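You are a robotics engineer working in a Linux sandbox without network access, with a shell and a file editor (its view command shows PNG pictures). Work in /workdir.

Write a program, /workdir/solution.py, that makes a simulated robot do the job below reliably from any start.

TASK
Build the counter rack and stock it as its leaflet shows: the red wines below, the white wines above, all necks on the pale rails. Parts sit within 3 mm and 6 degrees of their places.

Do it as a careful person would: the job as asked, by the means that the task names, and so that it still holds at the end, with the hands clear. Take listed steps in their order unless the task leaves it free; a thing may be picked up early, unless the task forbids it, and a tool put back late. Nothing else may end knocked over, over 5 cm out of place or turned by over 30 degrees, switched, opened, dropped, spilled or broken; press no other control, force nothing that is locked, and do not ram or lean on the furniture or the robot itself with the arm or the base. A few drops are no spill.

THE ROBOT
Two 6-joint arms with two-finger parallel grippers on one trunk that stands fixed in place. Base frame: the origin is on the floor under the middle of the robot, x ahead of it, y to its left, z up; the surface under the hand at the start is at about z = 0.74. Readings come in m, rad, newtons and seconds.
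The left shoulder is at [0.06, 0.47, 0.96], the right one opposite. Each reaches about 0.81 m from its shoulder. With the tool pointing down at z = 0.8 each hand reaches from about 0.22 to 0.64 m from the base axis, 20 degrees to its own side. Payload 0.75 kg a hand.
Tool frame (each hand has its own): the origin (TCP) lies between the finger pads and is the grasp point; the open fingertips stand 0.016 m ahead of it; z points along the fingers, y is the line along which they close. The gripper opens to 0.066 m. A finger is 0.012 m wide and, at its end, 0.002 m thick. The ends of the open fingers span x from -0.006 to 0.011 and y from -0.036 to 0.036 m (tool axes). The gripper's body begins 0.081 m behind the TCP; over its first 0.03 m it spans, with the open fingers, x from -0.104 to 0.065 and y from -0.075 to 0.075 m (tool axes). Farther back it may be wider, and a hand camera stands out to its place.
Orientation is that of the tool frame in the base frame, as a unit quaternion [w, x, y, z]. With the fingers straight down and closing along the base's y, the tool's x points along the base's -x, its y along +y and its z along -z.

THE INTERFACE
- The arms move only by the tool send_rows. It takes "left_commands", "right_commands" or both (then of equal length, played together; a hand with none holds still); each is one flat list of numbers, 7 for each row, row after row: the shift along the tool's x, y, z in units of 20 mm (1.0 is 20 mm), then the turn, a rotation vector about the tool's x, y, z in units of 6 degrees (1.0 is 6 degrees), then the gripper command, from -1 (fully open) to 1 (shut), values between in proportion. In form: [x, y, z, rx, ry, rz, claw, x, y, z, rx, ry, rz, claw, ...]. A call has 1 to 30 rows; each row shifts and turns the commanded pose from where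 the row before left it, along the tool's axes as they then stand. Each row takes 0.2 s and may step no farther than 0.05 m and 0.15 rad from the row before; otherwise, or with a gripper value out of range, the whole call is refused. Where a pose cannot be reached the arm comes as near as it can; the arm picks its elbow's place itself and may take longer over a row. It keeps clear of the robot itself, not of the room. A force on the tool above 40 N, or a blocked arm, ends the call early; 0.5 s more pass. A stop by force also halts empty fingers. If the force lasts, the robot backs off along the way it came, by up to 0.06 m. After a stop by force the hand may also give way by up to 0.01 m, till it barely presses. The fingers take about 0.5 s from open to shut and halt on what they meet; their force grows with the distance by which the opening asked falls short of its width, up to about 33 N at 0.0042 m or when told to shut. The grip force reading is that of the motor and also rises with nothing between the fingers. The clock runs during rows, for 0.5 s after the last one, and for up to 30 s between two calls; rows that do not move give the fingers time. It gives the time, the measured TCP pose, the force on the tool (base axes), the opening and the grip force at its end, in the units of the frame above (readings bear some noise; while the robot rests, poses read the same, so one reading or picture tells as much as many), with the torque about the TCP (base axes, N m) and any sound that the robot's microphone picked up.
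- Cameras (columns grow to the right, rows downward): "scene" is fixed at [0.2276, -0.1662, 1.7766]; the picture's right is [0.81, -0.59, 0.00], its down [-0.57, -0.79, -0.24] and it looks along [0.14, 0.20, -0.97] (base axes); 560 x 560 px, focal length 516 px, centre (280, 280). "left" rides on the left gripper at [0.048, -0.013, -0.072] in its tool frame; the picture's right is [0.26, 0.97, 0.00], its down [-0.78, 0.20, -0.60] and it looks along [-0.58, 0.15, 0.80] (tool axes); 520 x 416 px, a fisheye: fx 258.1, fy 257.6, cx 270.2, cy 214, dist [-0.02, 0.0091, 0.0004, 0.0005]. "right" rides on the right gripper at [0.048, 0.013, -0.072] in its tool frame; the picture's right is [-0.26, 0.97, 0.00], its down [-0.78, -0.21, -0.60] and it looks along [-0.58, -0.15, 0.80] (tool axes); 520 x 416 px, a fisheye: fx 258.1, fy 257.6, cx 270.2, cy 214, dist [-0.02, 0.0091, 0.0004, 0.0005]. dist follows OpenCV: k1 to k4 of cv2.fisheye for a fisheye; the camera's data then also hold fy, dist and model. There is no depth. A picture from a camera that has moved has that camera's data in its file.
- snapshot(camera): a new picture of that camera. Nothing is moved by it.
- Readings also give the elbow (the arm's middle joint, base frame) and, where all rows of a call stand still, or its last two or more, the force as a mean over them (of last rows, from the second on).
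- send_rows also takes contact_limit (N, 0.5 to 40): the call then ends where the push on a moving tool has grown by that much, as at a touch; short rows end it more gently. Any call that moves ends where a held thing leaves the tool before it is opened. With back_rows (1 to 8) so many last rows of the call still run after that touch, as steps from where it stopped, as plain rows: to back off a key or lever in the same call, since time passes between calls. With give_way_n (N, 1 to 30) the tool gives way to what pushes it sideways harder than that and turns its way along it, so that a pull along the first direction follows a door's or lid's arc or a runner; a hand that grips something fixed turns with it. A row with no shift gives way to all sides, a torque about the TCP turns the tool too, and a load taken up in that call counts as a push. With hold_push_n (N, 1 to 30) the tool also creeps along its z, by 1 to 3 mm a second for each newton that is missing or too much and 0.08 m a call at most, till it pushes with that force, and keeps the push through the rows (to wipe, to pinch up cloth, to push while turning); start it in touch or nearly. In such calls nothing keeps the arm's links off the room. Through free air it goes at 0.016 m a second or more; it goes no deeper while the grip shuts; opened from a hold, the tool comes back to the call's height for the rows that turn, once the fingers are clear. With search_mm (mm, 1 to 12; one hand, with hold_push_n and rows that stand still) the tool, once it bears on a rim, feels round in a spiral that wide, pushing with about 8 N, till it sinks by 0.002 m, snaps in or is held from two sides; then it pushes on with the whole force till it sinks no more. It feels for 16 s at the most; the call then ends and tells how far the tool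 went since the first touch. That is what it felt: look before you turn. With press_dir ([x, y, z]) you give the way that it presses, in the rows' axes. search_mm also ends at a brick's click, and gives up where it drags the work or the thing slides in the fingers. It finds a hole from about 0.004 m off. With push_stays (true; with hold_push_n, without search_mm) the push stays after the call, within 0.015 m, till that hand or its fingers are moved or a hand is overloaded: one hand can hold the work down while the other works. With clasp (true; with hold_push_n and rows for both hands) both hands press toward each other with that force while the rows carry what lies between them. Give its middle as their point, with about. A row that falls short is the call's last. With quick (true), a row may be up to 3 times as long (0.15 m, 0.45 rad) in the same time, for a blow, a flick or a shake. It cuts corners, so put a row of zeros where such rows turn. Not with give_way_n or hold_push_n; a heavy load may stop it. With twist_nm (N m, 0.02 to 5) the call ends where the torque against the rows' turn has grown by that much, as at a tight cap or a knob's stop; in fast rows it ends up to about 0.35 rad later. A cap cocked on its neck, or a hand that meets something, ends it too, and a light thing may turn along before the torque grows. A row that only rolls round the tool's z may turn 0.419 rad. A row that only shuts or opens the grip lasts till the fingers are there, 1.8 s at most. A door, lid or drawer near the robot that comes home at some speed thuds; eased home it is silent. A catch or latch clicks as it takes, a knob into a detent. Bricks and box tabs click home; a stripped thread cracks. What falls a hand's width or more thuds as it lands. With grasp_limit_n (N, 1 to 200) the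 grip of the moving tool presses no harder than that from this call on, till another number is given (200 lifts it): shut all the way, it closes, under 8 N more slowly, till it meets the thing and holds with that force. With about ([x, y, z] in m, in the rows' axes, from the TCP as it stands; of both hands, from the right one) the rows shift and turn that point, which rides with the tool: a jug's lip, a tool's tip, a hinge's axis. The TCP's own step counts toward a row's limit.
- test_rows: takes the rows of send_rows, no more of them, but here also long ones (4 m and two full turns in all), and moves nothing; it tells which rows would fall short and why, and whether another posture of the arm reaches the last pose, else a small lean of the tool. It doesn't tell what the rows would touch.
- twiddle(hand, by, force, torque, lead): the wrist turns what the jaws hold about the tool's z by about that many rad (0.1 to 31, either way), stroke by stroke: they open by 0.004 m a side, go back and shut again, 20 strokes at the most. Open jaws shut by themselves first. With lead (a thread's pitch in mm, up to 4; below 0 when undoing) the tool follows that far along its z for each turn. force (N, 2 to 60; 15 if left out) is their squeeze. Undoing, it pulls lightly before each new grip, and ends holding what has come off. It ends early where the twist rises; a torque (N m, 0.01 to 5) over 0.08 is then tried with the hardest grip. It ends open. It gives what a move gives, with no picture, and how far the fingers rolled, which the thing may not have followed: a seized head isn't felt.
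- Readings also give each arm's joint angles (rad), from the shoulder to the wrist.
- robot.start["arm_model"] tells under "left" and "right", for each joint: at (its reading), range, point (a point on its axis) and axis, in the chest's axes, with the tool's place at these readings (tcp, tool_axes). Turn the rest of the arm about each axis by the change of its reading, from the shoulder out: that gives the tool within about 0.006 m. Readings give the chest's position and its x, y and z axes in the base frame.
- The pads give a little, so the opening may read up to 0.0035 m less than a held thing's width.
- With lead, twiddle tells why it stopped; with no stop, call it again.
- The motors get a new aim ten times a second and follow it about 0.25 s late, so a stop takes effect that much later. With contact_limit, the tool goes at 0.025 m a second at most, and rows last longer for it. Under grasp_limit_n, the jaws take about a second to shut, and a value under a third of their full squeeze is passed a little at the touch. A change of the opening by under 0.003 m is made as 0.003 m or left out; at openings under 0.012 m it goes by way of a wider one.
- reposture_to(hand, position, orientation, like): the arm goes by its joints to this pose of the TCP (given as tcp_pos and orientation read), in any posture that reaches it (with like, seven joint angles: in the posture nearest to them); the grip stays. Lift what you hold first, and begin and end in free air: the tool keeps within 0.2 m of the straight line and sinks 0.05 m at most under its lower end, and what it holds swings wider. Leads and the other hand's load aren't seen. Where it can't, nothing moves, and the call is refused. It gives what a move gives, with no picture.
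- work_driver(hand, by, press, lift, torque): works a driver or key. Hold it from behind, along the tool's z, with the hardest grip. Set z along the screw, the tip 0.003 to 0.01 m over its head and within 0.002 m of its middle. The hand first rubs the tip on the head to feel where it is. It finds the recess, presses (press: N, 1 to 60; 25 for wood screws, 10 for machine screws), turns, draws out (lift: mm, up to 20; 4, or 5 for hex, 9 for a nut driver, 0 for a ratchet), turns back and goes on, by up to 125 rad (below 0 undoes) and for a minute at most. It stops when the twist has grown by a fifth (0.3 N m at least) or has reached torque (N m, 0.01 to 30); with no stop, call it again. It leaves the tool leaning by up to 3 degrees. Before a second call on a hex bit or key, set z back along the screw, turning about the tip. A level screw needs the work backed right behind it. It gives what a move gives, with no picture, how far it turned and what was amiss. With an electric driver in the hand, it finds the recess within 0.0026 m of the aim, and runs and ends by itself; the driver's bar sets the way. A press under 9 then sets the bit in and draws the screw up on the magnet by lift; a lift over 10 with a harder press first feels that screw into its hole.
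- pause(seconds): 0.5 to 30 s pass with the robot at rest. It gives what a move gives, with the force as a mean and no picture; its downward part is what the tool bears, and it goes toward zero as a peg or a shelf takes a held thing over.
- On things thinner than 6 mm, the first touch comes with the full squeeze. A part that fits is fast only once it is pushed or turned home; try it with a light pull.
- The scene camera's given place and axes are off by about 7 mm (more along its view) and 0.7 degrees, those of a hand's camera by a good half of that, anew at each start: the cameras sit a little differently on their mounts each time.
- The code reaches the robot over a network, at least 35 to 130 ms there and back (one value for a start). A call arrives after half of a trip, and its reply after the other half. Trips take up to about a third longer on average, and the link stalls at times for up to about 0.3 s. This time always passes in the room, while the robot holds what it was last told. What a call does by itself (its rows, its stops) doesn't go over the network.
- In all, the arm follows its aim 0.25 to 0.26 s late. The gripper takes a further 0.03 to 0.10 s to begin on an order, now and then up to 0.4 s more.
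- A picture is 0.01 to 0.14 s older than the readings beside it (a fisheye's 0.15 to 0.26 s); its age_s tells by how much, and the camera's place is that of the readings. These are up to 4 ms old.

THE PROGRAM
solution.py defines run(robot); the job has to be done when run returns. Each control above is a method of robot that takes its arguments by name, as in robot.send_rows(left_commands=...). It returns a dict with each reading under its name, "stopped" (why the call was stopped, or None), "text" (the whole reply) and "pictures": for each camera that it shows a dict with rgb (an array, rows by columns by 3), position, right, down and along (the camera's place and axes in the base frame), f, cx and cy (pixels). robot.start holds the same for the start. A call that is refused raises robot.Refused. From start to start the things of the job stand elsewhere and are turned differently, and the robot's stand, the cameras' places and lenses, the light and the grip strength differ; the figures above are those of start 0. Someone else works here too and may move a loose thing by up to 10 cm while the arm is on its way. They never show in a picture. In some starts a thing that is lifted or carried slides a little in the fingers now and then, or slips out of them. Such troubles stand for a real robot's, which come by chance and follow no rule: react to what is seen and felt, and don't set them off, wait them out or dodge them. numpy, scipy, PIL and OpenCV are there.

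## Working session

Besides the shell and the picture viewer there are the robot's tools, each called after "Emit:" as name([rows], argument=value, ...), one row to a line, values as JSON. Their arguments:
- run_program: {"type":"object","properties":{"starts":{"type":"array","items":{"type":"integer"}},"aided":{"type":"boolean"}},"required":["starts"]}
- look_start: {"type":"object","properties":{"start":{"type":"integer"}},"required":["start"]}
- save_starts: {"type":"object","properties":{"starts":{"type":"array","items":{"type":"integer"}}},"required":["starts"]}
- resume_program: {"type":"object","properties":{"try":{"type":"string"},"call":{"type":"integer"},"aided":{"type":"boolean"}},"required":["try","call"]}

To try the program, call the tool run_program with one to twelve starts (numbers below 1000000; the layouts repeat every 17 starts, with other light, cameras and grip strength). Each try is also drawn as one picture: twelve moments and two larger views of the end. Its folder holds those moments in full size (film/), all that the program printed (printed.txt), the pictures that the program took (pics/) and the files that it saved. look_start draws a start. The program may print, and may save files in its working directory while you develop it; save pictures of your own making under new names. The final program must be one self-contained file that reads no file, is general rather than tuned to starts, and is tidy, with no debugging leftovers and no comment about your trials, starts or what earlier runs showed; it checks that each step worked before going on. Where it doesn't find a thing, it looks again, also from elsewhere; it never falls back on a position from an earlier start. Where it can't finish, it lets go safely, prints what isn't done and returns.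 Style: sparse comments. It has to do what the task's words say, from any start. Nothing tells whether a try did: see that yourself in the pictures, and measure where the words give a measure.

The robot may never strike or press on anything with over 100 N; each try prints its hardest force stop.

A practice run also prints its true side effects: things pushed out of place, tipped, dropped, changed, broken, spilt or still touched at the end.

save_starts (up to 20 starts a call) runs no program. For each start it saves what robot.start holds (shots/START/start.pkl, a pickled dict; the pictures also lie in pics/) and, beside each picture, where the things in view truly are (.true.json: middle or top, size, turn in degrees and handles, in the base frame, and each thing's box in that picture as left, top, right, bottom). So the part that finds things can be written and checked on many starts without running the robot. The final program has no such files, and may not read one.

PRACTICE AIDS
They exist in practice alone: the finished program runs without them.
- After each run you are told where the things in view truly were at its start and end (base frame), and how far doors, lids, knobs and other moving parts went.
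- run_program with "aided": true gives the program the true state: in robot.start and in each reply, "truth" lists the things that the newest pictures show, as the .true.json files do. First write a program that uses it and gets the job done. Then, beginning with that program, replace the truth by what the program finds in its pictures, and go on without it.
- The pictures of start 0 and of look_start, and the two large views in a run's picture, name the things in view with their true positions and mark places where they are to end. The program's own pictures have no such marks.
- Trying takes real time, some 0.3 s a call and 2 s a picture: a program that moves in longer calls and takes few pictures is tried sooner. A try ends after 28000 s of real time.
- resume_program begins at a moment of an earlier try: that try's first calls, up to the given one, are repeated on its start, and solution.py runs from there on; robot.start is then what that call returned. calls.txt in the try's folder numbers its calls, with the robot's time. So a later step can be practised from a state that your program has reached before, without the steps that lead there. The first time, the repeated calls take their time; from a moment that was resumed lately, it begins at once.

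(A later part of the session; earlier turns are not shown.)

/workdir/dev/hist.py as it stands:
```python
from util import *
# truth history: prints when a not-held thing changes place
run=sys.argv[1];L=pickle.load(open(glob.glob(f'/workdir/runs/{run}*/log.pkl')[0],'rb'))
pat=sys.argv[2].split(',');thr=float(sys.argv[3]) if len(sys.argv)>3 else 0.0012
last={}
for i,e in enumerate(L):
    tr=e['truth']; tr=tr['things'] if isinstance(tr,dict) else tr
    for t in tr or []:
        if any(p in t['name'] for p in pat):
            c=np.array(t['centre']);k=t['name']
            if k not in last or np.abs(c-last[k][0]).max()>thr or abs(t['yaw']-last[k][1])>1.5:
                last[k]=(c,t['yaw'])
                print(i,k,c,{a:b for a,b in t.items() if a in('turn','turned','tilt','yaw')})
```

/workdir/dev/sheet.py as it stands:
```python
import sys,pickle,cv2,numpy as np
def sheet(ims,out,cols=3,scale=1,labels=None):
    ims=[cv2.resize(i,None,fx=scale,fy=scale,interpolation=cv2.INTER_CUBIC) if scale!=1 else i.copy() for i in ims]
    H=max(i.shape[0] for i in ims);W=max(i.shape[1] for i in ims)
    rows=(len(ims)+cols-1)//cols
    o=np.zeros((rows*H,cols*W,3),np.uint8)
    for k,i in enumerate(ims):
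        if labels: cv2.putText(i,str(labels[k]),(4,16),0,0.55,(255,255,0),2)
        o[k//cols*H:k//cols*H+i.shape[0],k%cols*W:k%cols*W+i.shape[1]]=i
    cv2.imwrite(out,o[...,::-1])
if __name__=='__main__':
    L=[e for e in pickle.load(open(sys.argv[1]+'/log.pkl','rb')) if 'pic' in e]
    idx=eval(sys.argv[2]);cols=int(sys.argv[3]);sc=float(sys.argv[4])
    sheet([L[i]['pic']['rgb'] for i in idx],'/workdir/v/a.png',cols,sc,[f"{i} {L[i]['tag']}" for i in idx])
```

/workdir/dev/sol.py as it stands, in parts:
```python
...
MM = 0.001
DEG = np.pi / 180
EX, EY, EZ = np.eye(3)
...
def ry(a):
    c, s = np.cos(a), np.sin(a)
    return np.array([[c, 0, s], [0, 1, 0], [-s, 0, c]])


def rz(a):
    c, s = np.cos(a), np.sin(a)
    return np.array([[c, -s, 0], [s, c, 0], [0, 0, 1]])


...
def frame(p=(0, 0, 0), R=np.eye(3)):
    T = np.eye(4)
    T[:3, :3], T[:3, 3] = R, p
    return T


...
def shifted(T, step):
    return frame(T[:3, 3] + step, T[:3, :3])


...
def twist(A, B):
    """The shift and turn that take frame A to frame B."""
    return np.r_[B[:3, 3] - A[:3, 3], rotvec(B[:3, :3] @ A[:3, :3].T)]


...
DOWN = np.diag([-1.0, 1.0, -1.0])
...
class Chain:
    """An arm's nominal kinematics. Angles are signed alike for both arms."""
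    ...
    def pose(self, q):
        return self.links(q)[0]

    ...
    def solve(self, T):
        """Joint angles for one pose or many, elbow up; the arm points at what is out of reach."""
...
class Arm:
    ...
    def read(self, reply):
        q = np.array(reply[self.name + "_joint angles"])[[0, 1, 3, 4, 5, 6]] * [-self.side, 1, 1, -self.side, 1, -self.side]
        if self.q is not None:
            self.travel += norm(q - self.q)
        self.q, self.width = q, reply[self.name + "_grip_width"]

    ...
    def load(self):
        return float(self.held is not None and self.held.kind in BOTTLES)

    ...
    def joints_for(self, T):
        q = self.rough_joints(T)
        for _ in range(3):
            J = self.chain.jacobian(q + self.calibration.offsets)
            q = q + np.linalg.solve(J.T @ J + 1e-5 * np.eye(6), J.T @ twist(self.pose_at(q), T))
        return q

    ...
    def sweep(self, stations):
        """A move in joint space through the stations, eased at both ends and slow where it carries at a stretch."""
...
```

View /workdir/v/a.png

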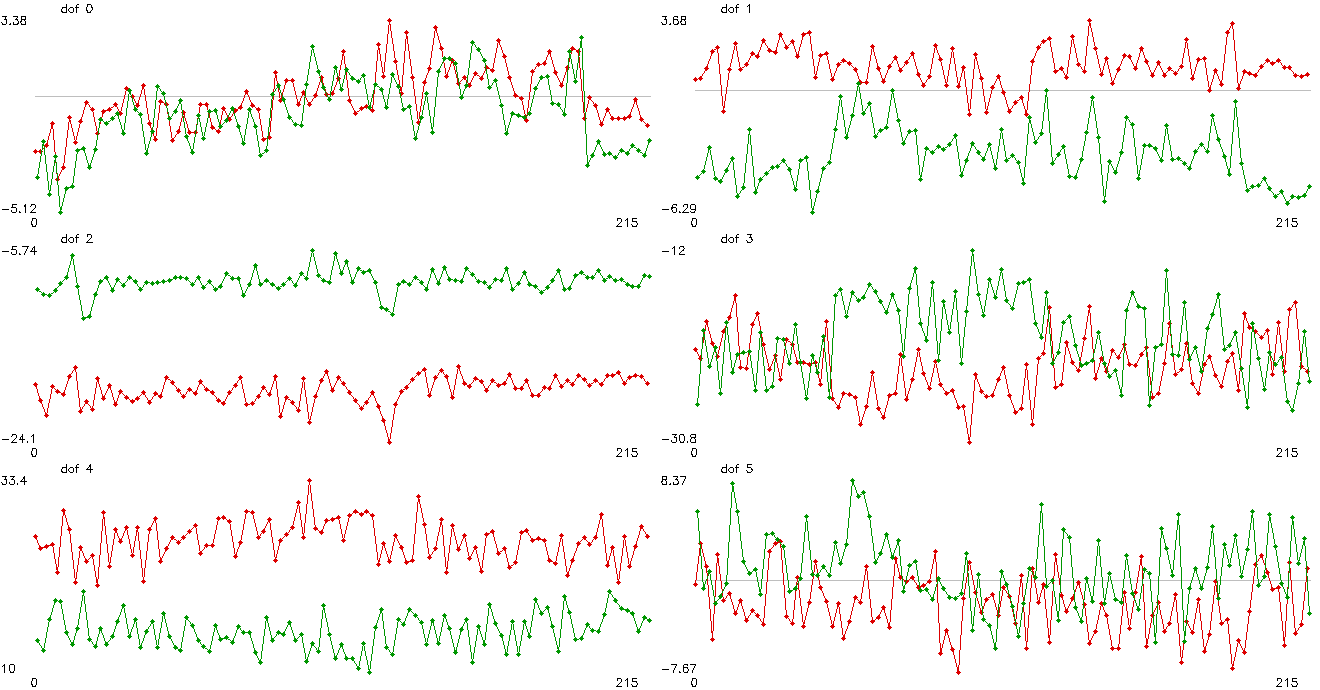

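```bash
cd /workdir && cp dev/sol.py solution.py && cat >> solution.py <<'EOF'


def run(robot):
    import pickle
    arm = Arm(robot, "right")
    T = frame((0.42, -0.1, 0.93), rz(0.3) @ ry(-0.15) @ DOWN)
    arm.sweep([arm.joints_for(T)])
    log = []
    rng = np.random.default_rng(0)
    def play(aims, **kw):
        flat, T = [], arm.chain.pose(arm.aim)
        for aim in aims:
            G = arm.chain.pose(aim); d = twist(T, G); R = T[:3, :3]
            flat += [float(v) for v in (*(R.T @ d[:3] / 0.02), *(R.T @ d[3:] / (6 * DEG)), -1)]
            T = G
        reply = robot.send_rows(right_commands=flat, **kw)
        arm.read(reply); arm.aim = aims[-1].copy()
        return reply
    r = play([arm.aim])
    for tag in ("one", "three", "eight", "limit", "reposture"):
        for k in range(12):
            top = shifted(T, rng.uniform(-1, 1, 3) * MM)
            r = play(list(np.linspace(arm.aim, arm.chain.solve(shifted(top, 25 * MM * EZ)), 4)[1:]))
            r = play(list(np.linspace(arm.aim, arm.chain.solve(top), 4)[1:]))
            for n in range(1, 7):
                aim = arm.chain.solve(shifted(top, -4 * MM * n * EZ))
                if tag == "one": r = play([aim, aim])
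                if tag == "three": r = play(list(np.linspace(arm.aim, aim, 4)[1:]) + [aim])
                if tag == "eight": r = play(list(np.linspace(arm.aim, aim, 9)[1:]) + [aim])
                if tag == "limit": r = play([aim, aim], contact_limit=30)
                if tag == "reposture":
                    G = arm.chain.pose(aim); x, y, z, w = Rotation.from_matrix(G[:3, :3]).as_quat()
                    r = robot.reposture_to(hand="right", position=[float(v) for v in G[:3, 3]], orientation=[float(v) for v in (w, x, y, z)], like=r["right_joint angles"])
                    arm.read(r); arm.aim = aim
                log.append((tag, n, aim, arm.q.copy(), r["t"], r["right_force"], r["right_ft_torque"], r["right_tcp_pos"]))
    pickle.dump(log, open("steps.pkl", "wb"))
EOF
cat > dev/t37.py <<'EOF'
from util import *
np.set_printoptions(precision=2,suppress=True,linewidth=200)
L=pickle.load(open(sorted(glob.glob('/workdir/runs/*/steps.pkl'))[-1],'rb'))
ch=Chain(np.array([0.06,-0.47,0.96]))
for tag in dict.fromkeys(l[0] for l in L):
    S=[l for l in L if l[0]==tag]
    D=np.array([np.r_[l[7]-ch.pose(l[2])[:3,3],twist(ch.pose(l[2]),ch.pose(l[3]))[3:]] for l in S]).reshape(-1,6,6)*1e3
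    J=np.array([l[3]-l[2] for l in S]).reshape(-1,6,6)*1e3
    print('%-9s'%tag,'sd',(D-D.mean(0)).std((0,1)),'step sd',np.diff(D,axis=1).std((0,1)),'2-step',(D[:,2:]-D[:,:-2]).std((0,1))[:3],'joint step sd',np.diff(J,axis=1).std((0,1)))
print((L[1][2]-L[0][2])*1e3)
EOF
```

```text
(no output)
```

Emit:
run_program(starts=[0], aided=true)

```text
start 0: the program ran to its end; ended at 600 s after 482 calls; force stops 0; side effects: none; picture: runs/022_start0/film.png
truly, at the start (base frame, m): brass rack post middle [0.272, 0.117, 0.785], turned -86.0 degrees; brass rack post middle [0.485, -0.369, 0.785], turned 18.0 degrees; brass rack post middle [0.582, 0.113, 0.775], turned 65.0 degrees; brass rack post middle [0.529, -0.013, 0.785], turned 148.0 degrees; pale neck rail middle [0.565, -0.146, 0.764], turned -108.0 degrees; dark body rail middle [0.534, 0.125, 0.764], turned -90.0 degrees; sealed red quarter bottle middle [0.365, 0.245, 0.775], turned 90.0 degrees; sealed red quarter bottle middle [0.365, 0.333, 0.775], turned 90.0 degrees; sealed white quarter bottle middle [0.365, -0.245, 0.775], turned 90.0 degrees; sealed white quarter bottle middle [0.365, -0.333, 0.775], turned 90.0 degrees; bottle rack base middle [0.369, 0.0, 0.77], turned -90.0 degrees; counter rack work board middle [0.409, 0.0, 0.751], turned -90.0 degrees
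truly, at the end (base frame, m): brass rack post middle [0.272, 0.117, 0.785], turned -86.0 degrees; brass rack post middle [0.485, -0.369, 0.785], turned 18.0 degrees; brass rack post middle [0.582, 0.113, 0.775], turned 65.0 degrees; brass rack post middle [0.529, -0.013, 0.785], turned 148.0 degrees; pale neck rail middle [0.565, -0.146, 0.764], turned -108.0 degrees; dark body rail middle [0.534, 0.125, 0.764], turned -90.0 degrees; sealed red quarter bottle middle [0.365, 0.245, 0.775], turned 90.0 degrees; sealed red quarter bottle middle [0.365, 0.333, 0.775], turned 90.0 degrees; sealed white quarter bottle middle [0.365, -0.245, 0.775], turned 90.0 degrees; sealed white quarter bottle middle [0.365, -0.333, 0.775], turned 90.0 degrees; bottle rack base middle [0.369, 0.0, 0.77], turned -90.0 degrees; counter rack work board middle [0.409, 0.0, 0.751], turned -90.0 degrees; counter rack leaflet middle [0.745, -0.079, 0.873], turned -92.0 degrees
```

```bash
cd /workdir/dev && python t37.py
```

```text
one       sd [0.53 0.87 1.51 1.9  1.41 2.29] step sd [0.38 0.38 1.08 1.48 1.21 1.03] 2-step [0.49 0.48 1.48] joint step sd [0.28 2.14 2.69 0.36 2.12 1.04]
three     sd [0.59 0.62 1.84 1.57 1.41 1.91] step sd [0.46 0.5  1.23 1.86 1.68 1.28] 2-step [0.57 0.61 1.76] joint step sd [0.45 2.27 3.83 0.36 2.45 1.2 ]
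eight     sd [3.76 1.2  1.55 1.84 1.73 1.56] step sd [0.46 0.52 1.16 2.18 2.09 1.18] 2-step [0.48 0.56 1.48] joint step sd [0.37 2.24 3.44 0.25 2.65 1.17]
limit     sd [0.88 0.53 1.52 1.39 1.29 1.57] step sd [0.49 0.41 0.9  1.82 1.63 1.24] 2-step [0.5  0.46 1.34] joint step sd [0.29 2.39 3.35 0.74 2.03 1.18]
reposture sd [0.65 0.53 0.78 1.43 1.26 1.49] step sd [0.41 0.44 0.98 1.93 1.79 1.02] 2-step [0.45 0.53 1.46] joint step sd [0.   2.07 2.83 0.64 2.   0.98]
[  0.     3.51   7.83  -0.36 -11.3    0.98]
```

```bash
cd /workdir
F='TAKE|PUT|JUDGE|STOPPED|TROUBLE|FREE|SURVEY|TEXT'; grep -n -B8 -A1 TROUBLE runs/015_start40/trace.txt | cut -c1-200; cd dev; python hist.py 015_start40 base,dark,pale 0.003| head -8; cd ..; echo ==37;  grep -nE "$F" runs/015_start37/trace.txt | grep -v "TROUBLE the .* arm was stopped" | grep -v "JUDGE.*deg seated" | cut -c1-150 | head -50
```

```text
250- 297.4 look 63 c197 l 0.2s d[-0.4 -0.1 -0.2][-0.1 0.0 -0.0] board 0.67 base 0.62/224 focus 0.78/81 moved[-0.6 -0.0 1.0] err[-0.1 -0.1 1.5] tilt 0
251- 297.4 JUDGE post [-0.5 -0.2 1.0] 0.4 deg seated
252- 297.4 TAKE pale right cost 1.6 [0.585 -0.142 0.764] -> [0.362 -0.017 0.849] grip [0 1 12] tool z [0.12 0.31 -0.94] x [0.03 -0.95 -0.31] 
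253- 303.6    follow 24 miss [-1.0 0.3 1.1] [5 -4 0 -2 1 5] F [6 6 4] w 32.0
254- 309.4    follow 24 miss [-0.1 3.9 -1.9] [5 8 -7 3 -6 -3] F [-5 -2 2] w 35.0
255- 309.4 look 64 c200 r 0.6s d[-0.2 0.7 -0.9][-0.2 0.7 0.0] board 0.84 base 0.66/123 focus 0.63/107 moved[-32.7 19.3 -0.0] err[4.5 75.5 -0.0] tilt 0
256- 311.9    follow 5 miss [1.1 0.6 0.2] [1 3 -7 -4 1 -1] F [18 12 -4] w 35.0
257- 311.9 look 65 c202 r 0.5s d[0.4 0.3 1.2][0.0 0.2 -0.0] board 0.80 base 0.57/166 focus 0.30/201 moved[0.0 0.0 0.0] err[8.5 82.4 0.0] tilt 0
258: 311.9 TROUBLE the pale part is not where it should be
259- 311.9 FREE HANDS
0 pale neck rail [ 0.584 -0.125  0.764] {'yaw': -90.0, 'tilt': 0}
0 dark body rail [0.64  0.028 0.76 ] {'yaw': 95.0, 'tilt': 18}
0 bottle rack base [0.419 0.    0.77 ] {'yaw': -90.0, 'tilt': 0}
64 pale neck rail [ 0.547 -0.182  0.764] {'yaw': -90.0, 'tilt': 0}
65 pale neck rail [ 0.543 -0.189  0.764] {'yaw': -90.0, 'tilt': 0}
77 pale neck rail [ 0.541 -0.191  0.804] {'yaw': -90.0, 'tilt': 1}
78 pale neck rail [0.36  0.001 0.89 ] {'yaw': -90.0, 'tilt': 1}
79 pale neck rail [0.362 0.    0.865] {'yaw': -90.0, 'tilt': 1}
==37
21:  48.9 SURVEY 10 re[475 147 776] wh[475 -342 777] wh[475 -432 777] re[475 234 776] pa[643 -224 765] da[643 26 764] po[607 185 785] po[595 -412 786]
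22:  48.9 TAKE post right cost 0.1 [0.361 -0.043 0.786] -> [0.508 -0.259 0.785] grip [3 0 13] tool z [0.08 0.07 -0.99] x [-0.76 -0.64 -0.10] 
36:  95.0 PUT aside cost 0.1 [0.508 -0.259 0.785] tool z [0.11 0.02 -0.99]
51: 111.0 TAKE red left cost 7.6 [0.475 0.234 0.776] -> [0.476 -0.063 0.796] grip [-5 -3 -12] tool z [0.31 -0.44 -0.84] x [0.95 0.15 0.27] 
66: 134.7 PUT slot cost 2.5 [0.476 -0.063 0.796] tool z [0.32 -0.44 -0.84]
105: 179.2 STOPPED stopped in row 2 (left hand): the force on the tool passed its limit at 40 N (the readings are from after the stop); the commanded 
107: 179.2 FREE HANDS
109: 181.7 STOPPED stopped in row 4 (left hand): the force on the tool passed its limit at 40 N (the readings are from after the stop); the commanded 
112: 184.3 STOPPED stopped in row 4 (left hand): the force on the tool passed its limit at 40 N (the readings are from after the stop); the commanded 
137: 237.9 SURVEY 10 re[475 146 776] wh[475 -344 776] wh[474 -433 776] re[480 -63 798] pa[643 -225 764] da[643 26 764] po[607 185 785] po[595 -413 786
138: 237.9 JUDGE red [-2.0 -0.6 -2.5] 1.2 deg NOT SEATED
139: 237.9 TAKE red right cost 1.1 [0.480 -0.063 0.798] -> [0.477 -0.136 0.796] grip [-5 1 -21] tool z [0.20 0.14 -0.97] x [-0.98 0.05 -0.19] 
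154: 257.7 PUT slot cost 0.2 [0.476 -0.136 0.796] tool z [0.19 0.13 -0.97]
174: 272.5 TAKE red left cost 8.6 [0.476 0.150 0.776] -> [0.477 -0.064 0.796] grip [-7 -4 -19] tool z [0.31 -0.45 -0.84] x [-0.95 -0.15 -0.27] 
187: 293.3 PUT slot cost 3.3 [0.477 -0.064 0.796] tool z [0.30 -0.52 -0.80]
231: 331.2 STOPPED stopped in row 2 (left hand): the force on the tool passed its limit at 40 N (the readings are from after the stop); the commanded 
233: 331.2 FREE HANDS
235: 333.8 STOPPED stopped in row 4 (left hand): the force on the tool passed its limit at 40 N (the readings are from after the stop); the commanded 
238: 336.4 STOPPED stopped in row 4 (left hand): the force on the tool passed its limit at 40 N (the readings are from after the stop); the commanded 
263: 387.1 SURVEY 10 re[480 -64 797] wh[475 -345 776] wh[475 -432 776] re[477 -136 796] pa[643 -225 764] da[643 26 764] po[607 185 786] po[595 -412 78
264: 387.1 JUDGE red [-1.2 -0.2 -2.5] 0.4 deg NOT SEATED
266: 387.1 TAKE red right cost 6.9 [0.480 -0.064 0.797] -> [0.477 -0.064 0.796] grip [-5 -0 -20] tool z [0.40 -0.13 -0.91] x [-0.91 -0.04 -0.40] 
284: 410.6 PUT slot cost 3.1 [0.477 -0.065 0.796] tool z [0.41 -0.07 -0.91]
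325: 442.7 TAKE post left cost 0.8 [0.607 0.186 0.786] -> [0.536 -0.012 0.813] grip [-1 0 14] tool z [0.50 0.07 -0.87] x [-0.86 -0.12 -0.50] 
339: 466.7 PUT slot cost 0.4 [0.536 -0.012 0.813] tool z [0.30 -0.40 -0.87]
367: 490.0 TAKE post right cost 0.3 [0.370 -0.186 0.786] -> [0.420 -0.189 0.813] grip [4 0 13] tool z [-0.00 0.00 -1.00] x [-0.85 -0.53 0.00] 
384: 515.4 PUT slot cost 0.1 [0.421 -0.190 0.813] tool z [-0.02 0.01 -1.00]
444: 563.6 TROUBLE no straight way for the right arm
445: 563.6 FREE HANDS
448: 566.9 PUT aside cost 0.5 [0.428 -0.259 0.785] tool z [0.50 -0.35 -0.80]
491: 634.6 SURVEY 10 re[478 -65 796] wh[475 -344 776] wh[476 -432 776] re[477 -137 796] pa[643 -224 764] da[643 26 764] po[536 -12 812] po[596 -412 78
495: 634.6 TAKE post right cost 0.3 [0.429 -0.259 0.786] -> [0.536 -0.190 0.813] grip [3 0 13] tool z [0.10 -0.03 -0.99] x [-0.96 0.28 -0.10] 
512: 654.3 PUT slot cost 0.1 [0.536 -0.190 0.813] tool z [0.03 0.09 -1.00]
550: 686.8 TAKE post right cost 0.2 [0.596 -0.413 0.786] -> [0.420 -0.190 0.813] grip [3 0 13] tool z [0.10 0.01 -0.99] x [-0.98 -0.14 -0.10] 
567: 705.1 PUT slot cost 0.1 [0.420 -0.190 0.813] tool z [-0.03 0.09 -1.00]
599: 732.7 TAKE post right cost 0.2 [0.507 -0.259 0.786] -> [0.421 -0.012 0.813] grip [2 0 14] tool z [0.03 0.21 -0.98] x [-0.16 -0.97 -0.21] 
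614: 748.2 PUT slot cost 0.1 [0.421 -0.011 0.813] tool z [0.11 0.15 -0.98]
627: 761.5 TAKE pale right cost 1.7 [0.642 -0.225 0.764] -> [0.421 -0.100 0.849] grip [0 -6 9] tool z [0.12 0.31 -0.94] x [-0.03 0.95 0.31] 
642: 778.9 PUT slot cost 0.2 [0.420 -0.100 0.849] tool z [-0.03 -0.28 -0.96]
656: 798.6 TAKE dark left cost 8.7 [0.644 0.027 0.764] -> [0.537 -0.101 0.849] grip [0 98 7] tool z [0.19 -0.59 -0.78] x [-0.14 -0.81 0.57] 
669: 819.6 PUT slot cost 1.5 [0.536 -0.100 0.849] tool z [0.01 -0.59 -0.81]
693: 842.9 TAKE white right cost 1.5 [0.475 -0.434 0.776] -> [0.477 -0.065 0.869] grip [-5 1 -21] tool z [0.21 0.14 -0.97] x [-0.98 0.01 -0.21] 
710: 866.3 PUT slot cost 0.7 [0.477 -0.064 0.869] tool z [0.20 0.14 -0.97]
733: 886.7 TAKE white right cost 1.6 [0.473 -0.344 0.776] -> [0.477 -0.136 0.869] grip [-4 1 -22] tool z [0.00 0.14 -0.99] x [-1.00 0.01 0.00] 
747: 902.5 PUT slot cost 1.2 [0.477 -0.136 0.869] tool z [0.01 0.14 -0.99]
786: 960.0 SURVEY 10 re[479 -65 796] wh[478 -136 869] wh[479 -64 869] re[478 -136 796] pa[422 -100 849] da[536 -100 849] po[537 -12 812] po[421 -189 8
```

```bash
cd /workdir/dev && wc -l src/*.py && cat src/70_job.py
```

```text
  121 src/10_geom.py
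  299 src/20_shapes.py
  271 src/30_vision.py
  324 src/40_arm.py
  158 src/45_search.py
  255 src/50_cell.py
  148 src/60_plan.py
  311 src/70_job.py
 1887 total


# ---------------------------------------------------------------- the job

PIN = PIN_END - POST_HALF
RAIL_TOP = 2 * (PLATE_HALF[2] + RAIL_HALF[2])
STOREY = 2 * (POST_HALF + RAIL_HALF[2])
BOTTLE_X, BOTTLE_Z = -1.7 * MM, 45.6 * MM
NECK_TO_PALE = rz(np.pi) @ LYING
EASY, HARD = 5, 14  # costs of a move
SETBACKS = 14


class Slot:
    """A place in the rack, in the frame of its base."""

    def __init__(self, kind, p, R=np.eye(3)):
        self.kind, self.pose = kind, frame(p, R)


# The leaflet's steps.
STEPS = ([Slot("red", (BOTTLE_X, y, BOTTLE_Z), NECK_TO_PALE) for y in (-NOTCH_Y, NOTCH_Y)],
         [Slot("post", (x, y, RAIL_TOP + POST_HALF)) for x in (-RAIL_X, RAIL_X) for y in (-HOLE_Y, HOLE_Y)],
         [Slot(kind, (x, 0, RAIL_TOP + STOREY - RAIL_HALF[2])) for kind, x in zip(RAILS, (-RAIL_X, RAIL_X))],
         [Slot("white", (BOTTLE_X, y, BOTTLE_Z + STOREY), NECK_TO_PALE) for y in (-NOTCH_Y, NOTCH_Y)])
SLOTS = [slot for step in STEPS for slot in step]
# The points of a part that have to meet their marks; the heights at which they are lined up, and how closely.
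LEADS = {"post": ([(0, 0, -PIN_END)], [(PIN + 3 * MM, (0.55, 0.55, 1.5))])}
LEADS.update(dict.fromkeys(RAILS, ([(0, y, -RAIL_HALF[2]) for y in (-HOLE_Y, HOLE_Y)], [(PIN + 3 * MM, (0.65, 0.65, 1.8))])))
LEADS.update(dict.fromkeys(BOTTLES, ([(0, 0, z) for z in (-RAIL_X, RAIL_X)], [(15 * MM, (2, 1.5, 3)), (4 * MM, (0.8, 1.2, 2))])))
FEELERS = np.array([(0, 0, 0), (0, 0, 0), (1.3, 0, 0), (-1.3, 0, 0), (0, 1.3, 0), (0, -1.3, 0)]) * MM


def off_place(part, T):
    """How far the part is from the pose, along the pose's axes, and the angle that matters for its kind."""
    turn = angle(part.axis, Thing(part.kind, T).axis)
    if part.kind not in BOTTLES:
        turn = min(turn, np.pi - turn)
    if part.kind in RAILS:
        turn = max(turn, angle(part.T[:3, 2], T[:3, 2]) / 3)
    return local(T, part.p), turn


class Job:
    def __init__(self, robot):
        self.cell = Cell(robot)
        self.tries = dict.fromkeys(SLOTS, 0)

    def place(self, slot):
        return self.cell.base.T @ slot.pose

    def ghosts(self, slots):
        return [Thing(slot.kind, self.place(slot)) for slot in slots if not self.occupant(slot)]

    def occupant(self, slot):
        return next((part for part in self.cell.parts if part.seat is slot), None)

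    def judge(self, part):
        """Notes the slot in which the part sits, as last seen. A bottle is tried again if it lies near the limit."""
        part.seat = None
        for slot in SLOTS:
            if slot.kind == part.kind:
                off, turn = off_place(part, self.place(slot))
                limit = 4.5 if part.kind not in BOTTLES else 1.7 if self.tries[slot] < 3 else 2.8
                if norm(off[:2]) < 4 * MM and abs(off[2]) < limit * MM and turn < (5 if part.kind == "post" else 2.5) * DEG:
                    part.seat = slot
        self.cell.tidy(part)

    def take(self, move, giver=None):
        cell, arm, part = self.cell, move.arm, move.part

        def above(height):
            T = part.T @ move.approach
            return shifted(T, height * way_out(T))

        def look(doubt):
            cell.look(arm, part, spread(doubt, 0.5 * doubt) if giver else rest_spread(part, cell.board, doubt))

        if not giver:
            cell.park(cell.other(arm))
        arm.opening = opening_for(move.width)
        cell.route(arm, above(HOVER))
        for doubt in (3.5, 1.5):
            look(doubt)
            if norm(twist(arm.T, above(HOVER)) * (1, 1, 0.3, 0.1, 0.1, 0.1)) < 3 * MM:
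                break
            arm.glide(above(HOVER))
        cell.shunned.append(above(0))
        arm.glide(above(22 * MM))
        arm.settle(above(20 * MM), PAD, np.array([2, 2, 5]) * MM, tries=2)
        arm.glide(above(4 * MM))
        look(1.5)
        arm.settle(above(0), PAD, np.array([1.0, 1.0, 1.5]) * MM, tries=3)
        seen = inv(arm.T) @ part.T @ move.approach
        arm.grip(0)
        if not -6 * MM < arm.width - move.width < 9 * MM:
            raise Trouble("the fingers missed the %s part" % part.kind)
        arm.held, arm.grasp, part.seat = part, arm.width, None
        slant = twist(move.grip, move.approach)[3:] @ EY * (part.kind in RAILS)
        d = twist(frame(PAD), seen @ frame(PAD)) * (1, 0, 1, 0, 1, 0)
        arm.hold = twisted(inv(move.grip), d, PAD) @ frame(R=ry(-slant / 2))
        if giver:
            self.let_go(giver)
            cell.park(giver)
        else:
            arm.glide(shifted(arm.T, 0.8 * HOVER * EZ), step=5 * MM)
        S = spread((1.2, 0.3, 1.2), (1, 2, 1), arm.T[:3, :3])
        S[3:] += np.outer((arm.T @ arm.hold)[:3, 1], np.r_[0, 0, 0, 0, 0, slant / 2])
        cell.look(arm, part, S)
        cell.shunned.pop()

    def let_go(self, arm):
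        arm.held = None
        arm.grip(opening_for(arm.width + 2 * MM))
        arm.glide(shifted(arm.T, HOVER * way_out(arm.T)))

    def put(self, move, slot=None):
        """Sets the held part into the slot, or lays it down where the move ends."""
        cell, arm, part = self.cell, move.arm, move.part
        pose = inv(cell.base.T) @ move.end
        leads, stages = LEADS[part.kind]
        leads = local(move.end, apply(move.stop, leads))
        snug = slot or part.kind == "post" and move.stop[2, 2] > 0.9
        if slot:
            self.tries[slot] += 1
        if not snug:
            stages = [(5 * MM, (3, 3, 2))]

        def above(height, aside=0):
            return shifted(cell.base.T @ pose, height * EZ + aside) @ inv(arm.hold)

        def line_up(height, aside, tolerance):
            arm.glide(above(height + 1 * MM, aside))
            for _ in range(4):
                arm.settle(above(height, aside), apply(arm.hold, leads), tolerance)
                cell.look(arm)
                if arm.settle(above(height, aside), apply(arm.hold, leads), tolerance, tries=0) < 1.5:
                    break

        cell.shunned.append(above(0))
        cell.route(arm, above(stages[0][0] + 25 * MM))
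        for attempt, aside in enumerate(FEELERS * (part.kind not in BOTTLES)):
            cell.look(arm, part, spread((1.5, 0.3, 1.5), (0.6, 2, 0.6), arm.T[:3, :3]))
            for height, tolerance in stages[-1:] if attempt else stages:
                line_up(height, aside, np.array(tolerance) * MM)
            arm.glide(above(-1 * MM, aside), step=3 * MM, free=False)
            cell.look(arm)
            off = (apply(part.T, leads) - apply(cell.base.T @ pose, leads)) @ cell.base.T[:3, :3]
            askew = part.kind in BOTTLES and attempt < 3 and abs(off[:, 0].mean()) > 1.3 * MM
            if not snug or off[:, 2].max() < 0.55 * PIN and not askew:
                break
            arm.glide(shifted(arm.T, (stages[-1][0] + 3 * MM - off[:, 2].mean()) * EZ), step=4 * MM)
        else:
            raise Trouble("the %s part does not go in" % part.kind)
        if off[:, 2].min() > 2 * MM:
            arm.glide(shifted(arm.T, -off[:, 2].min() * EZ), step=3 * MM, free=False)
        cell.shunned.pop()
        part.T = cell.base.T @ pose if snug else frame(move.end[:3, 3], levelled(Thing(part.kind, move.end)))
        self.let_go(arm)
        cell.look(arm, part, spread(1.2, 1) if snug else spread(4, 3))
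        if slot and part.kind in BOTTLES and norm(off_place(part, self.place(slot))[0][:2]) < 4 * MM:
            part.seat = slot
            cell.tidy(part)
            cell.look(arm, part, spread((1.5, 0.2, 0.1), 0.1))
        self.judge(part)

    def detour(self, part, slot, first):
        """The best first leg of a way to the slot, and the other hand's move if it has to take the part over.

        first gives the move that brings the part to a stop.
        """
        cell = self.cell
        fitting = slot or min((other for other in SLOTS if other.kind == part.kind), key=lambda other: norm(self.place(other)[:3, 3] - part.p))
        goal = Stance(cell, part, self.place(fitting), "seat")
        options = [(np.inf, None, None)]
        for T in free_places(cell, part, cell.things(part) + self.ghosts(SLOTS), False, 40):
            move = first(T, "lay")
            if move.cost < np.inf:
                onward = Move(cell.arms, Stance(cell, part, T, "take"), goal).cost
                options.append((move.cost + min(onward, 100), move, None))
        if slot and part.kind in RAILS and min(option[0] for option in options) > 2 * HARD:
            for T in free_places(cell, part, cell.things(part), True, 150):
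                move = first(T, "pass")
                if move.cost < np.inf:
                    things = cell.things(part) + [Thing("hand", T @ move.grip, Hand(move.width))]
                    onward = Move([cell.other(move.arm)], Stance(cell, part, T, "pass", things=things), goal)
                    options.append((move.cost + onward.cost, move, onward))
        return min(options, key=lambda option: option[0])

    def away(self, part, slot):
        source = Stance(self.cell, part, part.T, "take")
        return self.detour(part, slot, lambda T, purpose: Move(self.cell.arms, source, Stance(self.cell, part, T, purpose)))

    def deliver(self, arm, slot):
        """Brings the held part to the slot, or as far as it can get as it is held. With no slot, lays it down."""
        cell, part = self.cell, arm.held

        def first(T, purpose):
            return Move([arm], Stance(cell, part, T, purpose, Grips([(inv(arm.hold), arm.width, 0)])))

        if slot:
            move = first(self.place(slot), "seat")
            if move.cost < np.inf:
                return self.put(move, slot)
        _, move, onward = self.detour(part, slot, first)
        if not move:
            raise Trouble("no place to lay the %s part down" % part.kind)
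        if not onward:
            return self.put(move)
        cell.route(arm, move.end @ move.grip)
        cell.look(arm, part, spread(1.2, 1.5))
        self.take(onward, arm)
        self.deliver(onward.arm, slot)

    def choose(self, step):
        """The next part to take, by its move, and the slot it is meant for."""
        cell = self.cell
        loose = [part for part in cell.parts if not part.seat and any(slot.kind == part.kind for slot in step)]
        empty = [slot for slot in step if not self.occupant(slot)]
        for part in cell.parts:
            if not part.seat and clearance(apply(part.T, part.shape.skin), self.ghosts(step))[0].min() < 15 * MM:
                if part in loose:
                    loose = [part]
                    break
                move = self.away(part, None)[1]
                if move:
                    return move, None
        sources = {part: Stance(cell, part, part.T, "take") for part in loose}
        moves = {(part, slot): Move(cell.arms, sources[part], Stance(cell, part, self.place(slot), "seat"))
                 for part in loose for slot in empty if part.kind == slot.kind}
        if not moves:
            raise Trouble("a %s part is not to be found" % empty[0].kind)
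        pairings = [[pair for pair in zip(order, empty) if pair in moves]
                    for order in itertools.permutations(loose + [None] * (len(empty) - len(loose)))]
        pairs = min(pairings, key=lambda pairing: sum(min(moves[pair].cost, 99) - 1000 for pair in pairing))
        easy = [pair for pair in pairs if moves[pair].cost < EASY]
        part, slot = max(easy, key=lambda pair: moves[pair].cost) if easy else min(pairs, key=lambda pair: moves[pair].cost)
        options = [(moves[part, slot].cost, moves[part, slot])]
        for sitter in [] if easy else [other for other in cell.parts if other.seat in step and other.kind == part.kind]:
            shift = Move(cell.arms, Stance(cell, sitter, sitter.T, "take"), Stance(cell, sitter, self.place(slot), "seat"))
            things = [thing for thing in cell.things(part) if thing is not sitter] + [Thing(part.kind, self.place(slot))]
            refill = Move(cell.arms, sources[part], Stance(cell, part, self.place(sitter.seat), "seat", things=things))
            options.append((shift.cost + refill.cost + 2, shift))
        if min(cost for cost, _ in options) > HARD:
            cost, move, _ = self.away(part, slot)
            options.append((cost + 4, move))
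        cost, move = min(options, key=lambda option: option[0])
        if cost < np.inf:
            return move, slot
        neighbours = {other: other.distance(part.spine(1)).min() for other in cell.parts if other is not part and not other.seat}
        for other in sorted(neighbours, key=neighbours.get):
            move = self.away(other, None)[1] if neighbours[other] < 60 * MM else None
            if move:
                return move, None
        raise Trouble("a %s part is out of reach" % part.kind)

    def open_step(self):
        """The first step with an empty slot, apart from those that rails or bottles already cover."""
        covered = max([k for k in (2, 3) if any(map(self.occupant, STEPS[k]))], default=0)
        return next((step for step in STEPS[covered:] if not all(map(self.occupant, step))), None)

    def free_hands(self):
        """Lays down whatever is still held and lifts the open hands."""
        cell = self.cell
        for arm in cell.arms:
            for attempt in range(4):
                try:
                    if arm.held and not arm.emptied:
                        arm.grip(0)
                    if arm.emptied:
                        cell.parts.remove(arm.held)
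                        arm.held = None
                    if arm.held and attempt < 2:
                        arm.glide(shifted(arm.T, 25 * MM * EZ))
                        self.deliver(arm, None)
                    if arm.held:
                        gap = np.minimum(*clearance(apply(arm.T @ arm.hold, arm.held.shape.skin), cell.things(arm.held))).min()
                        arm.glide(shifted(arm.T, -gap * EZ), free=False)
                    if arm.T[2, 3] < BOARD_Z + 0.2 or arm.held:
                        self.let_go(arm)
                    break
                except Trouble as trouble:
                    print(trouble)

    def work(self):
        cell = self.cell
        cell.find_board()
        for _ in range(SETBACKS):
            try:
                cell.survey()
                for part in cell.parts:
                    self.judge(part)
                if not self.open_step():
                    break
                for _ in range(2 * len(SLOTS)):
                    step = self.open_step()
                    if step:
                        move, slot = self.choose(step)
                        self.take(move)
                        self.deliver(move.arm, slot)
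            except Trouble as trouble:
                print(trouble)
                self.free_hands()
        for arm in cell.arms:
            cell.park(arm)
        left = [slot.kind for slot in SLOTS if not self.occupant(slot)]
        print("not done, still to be set: " + ", ".join(left) if left else "the rack is built and stocked")


def run(robot):
    Job(robot).work()
```

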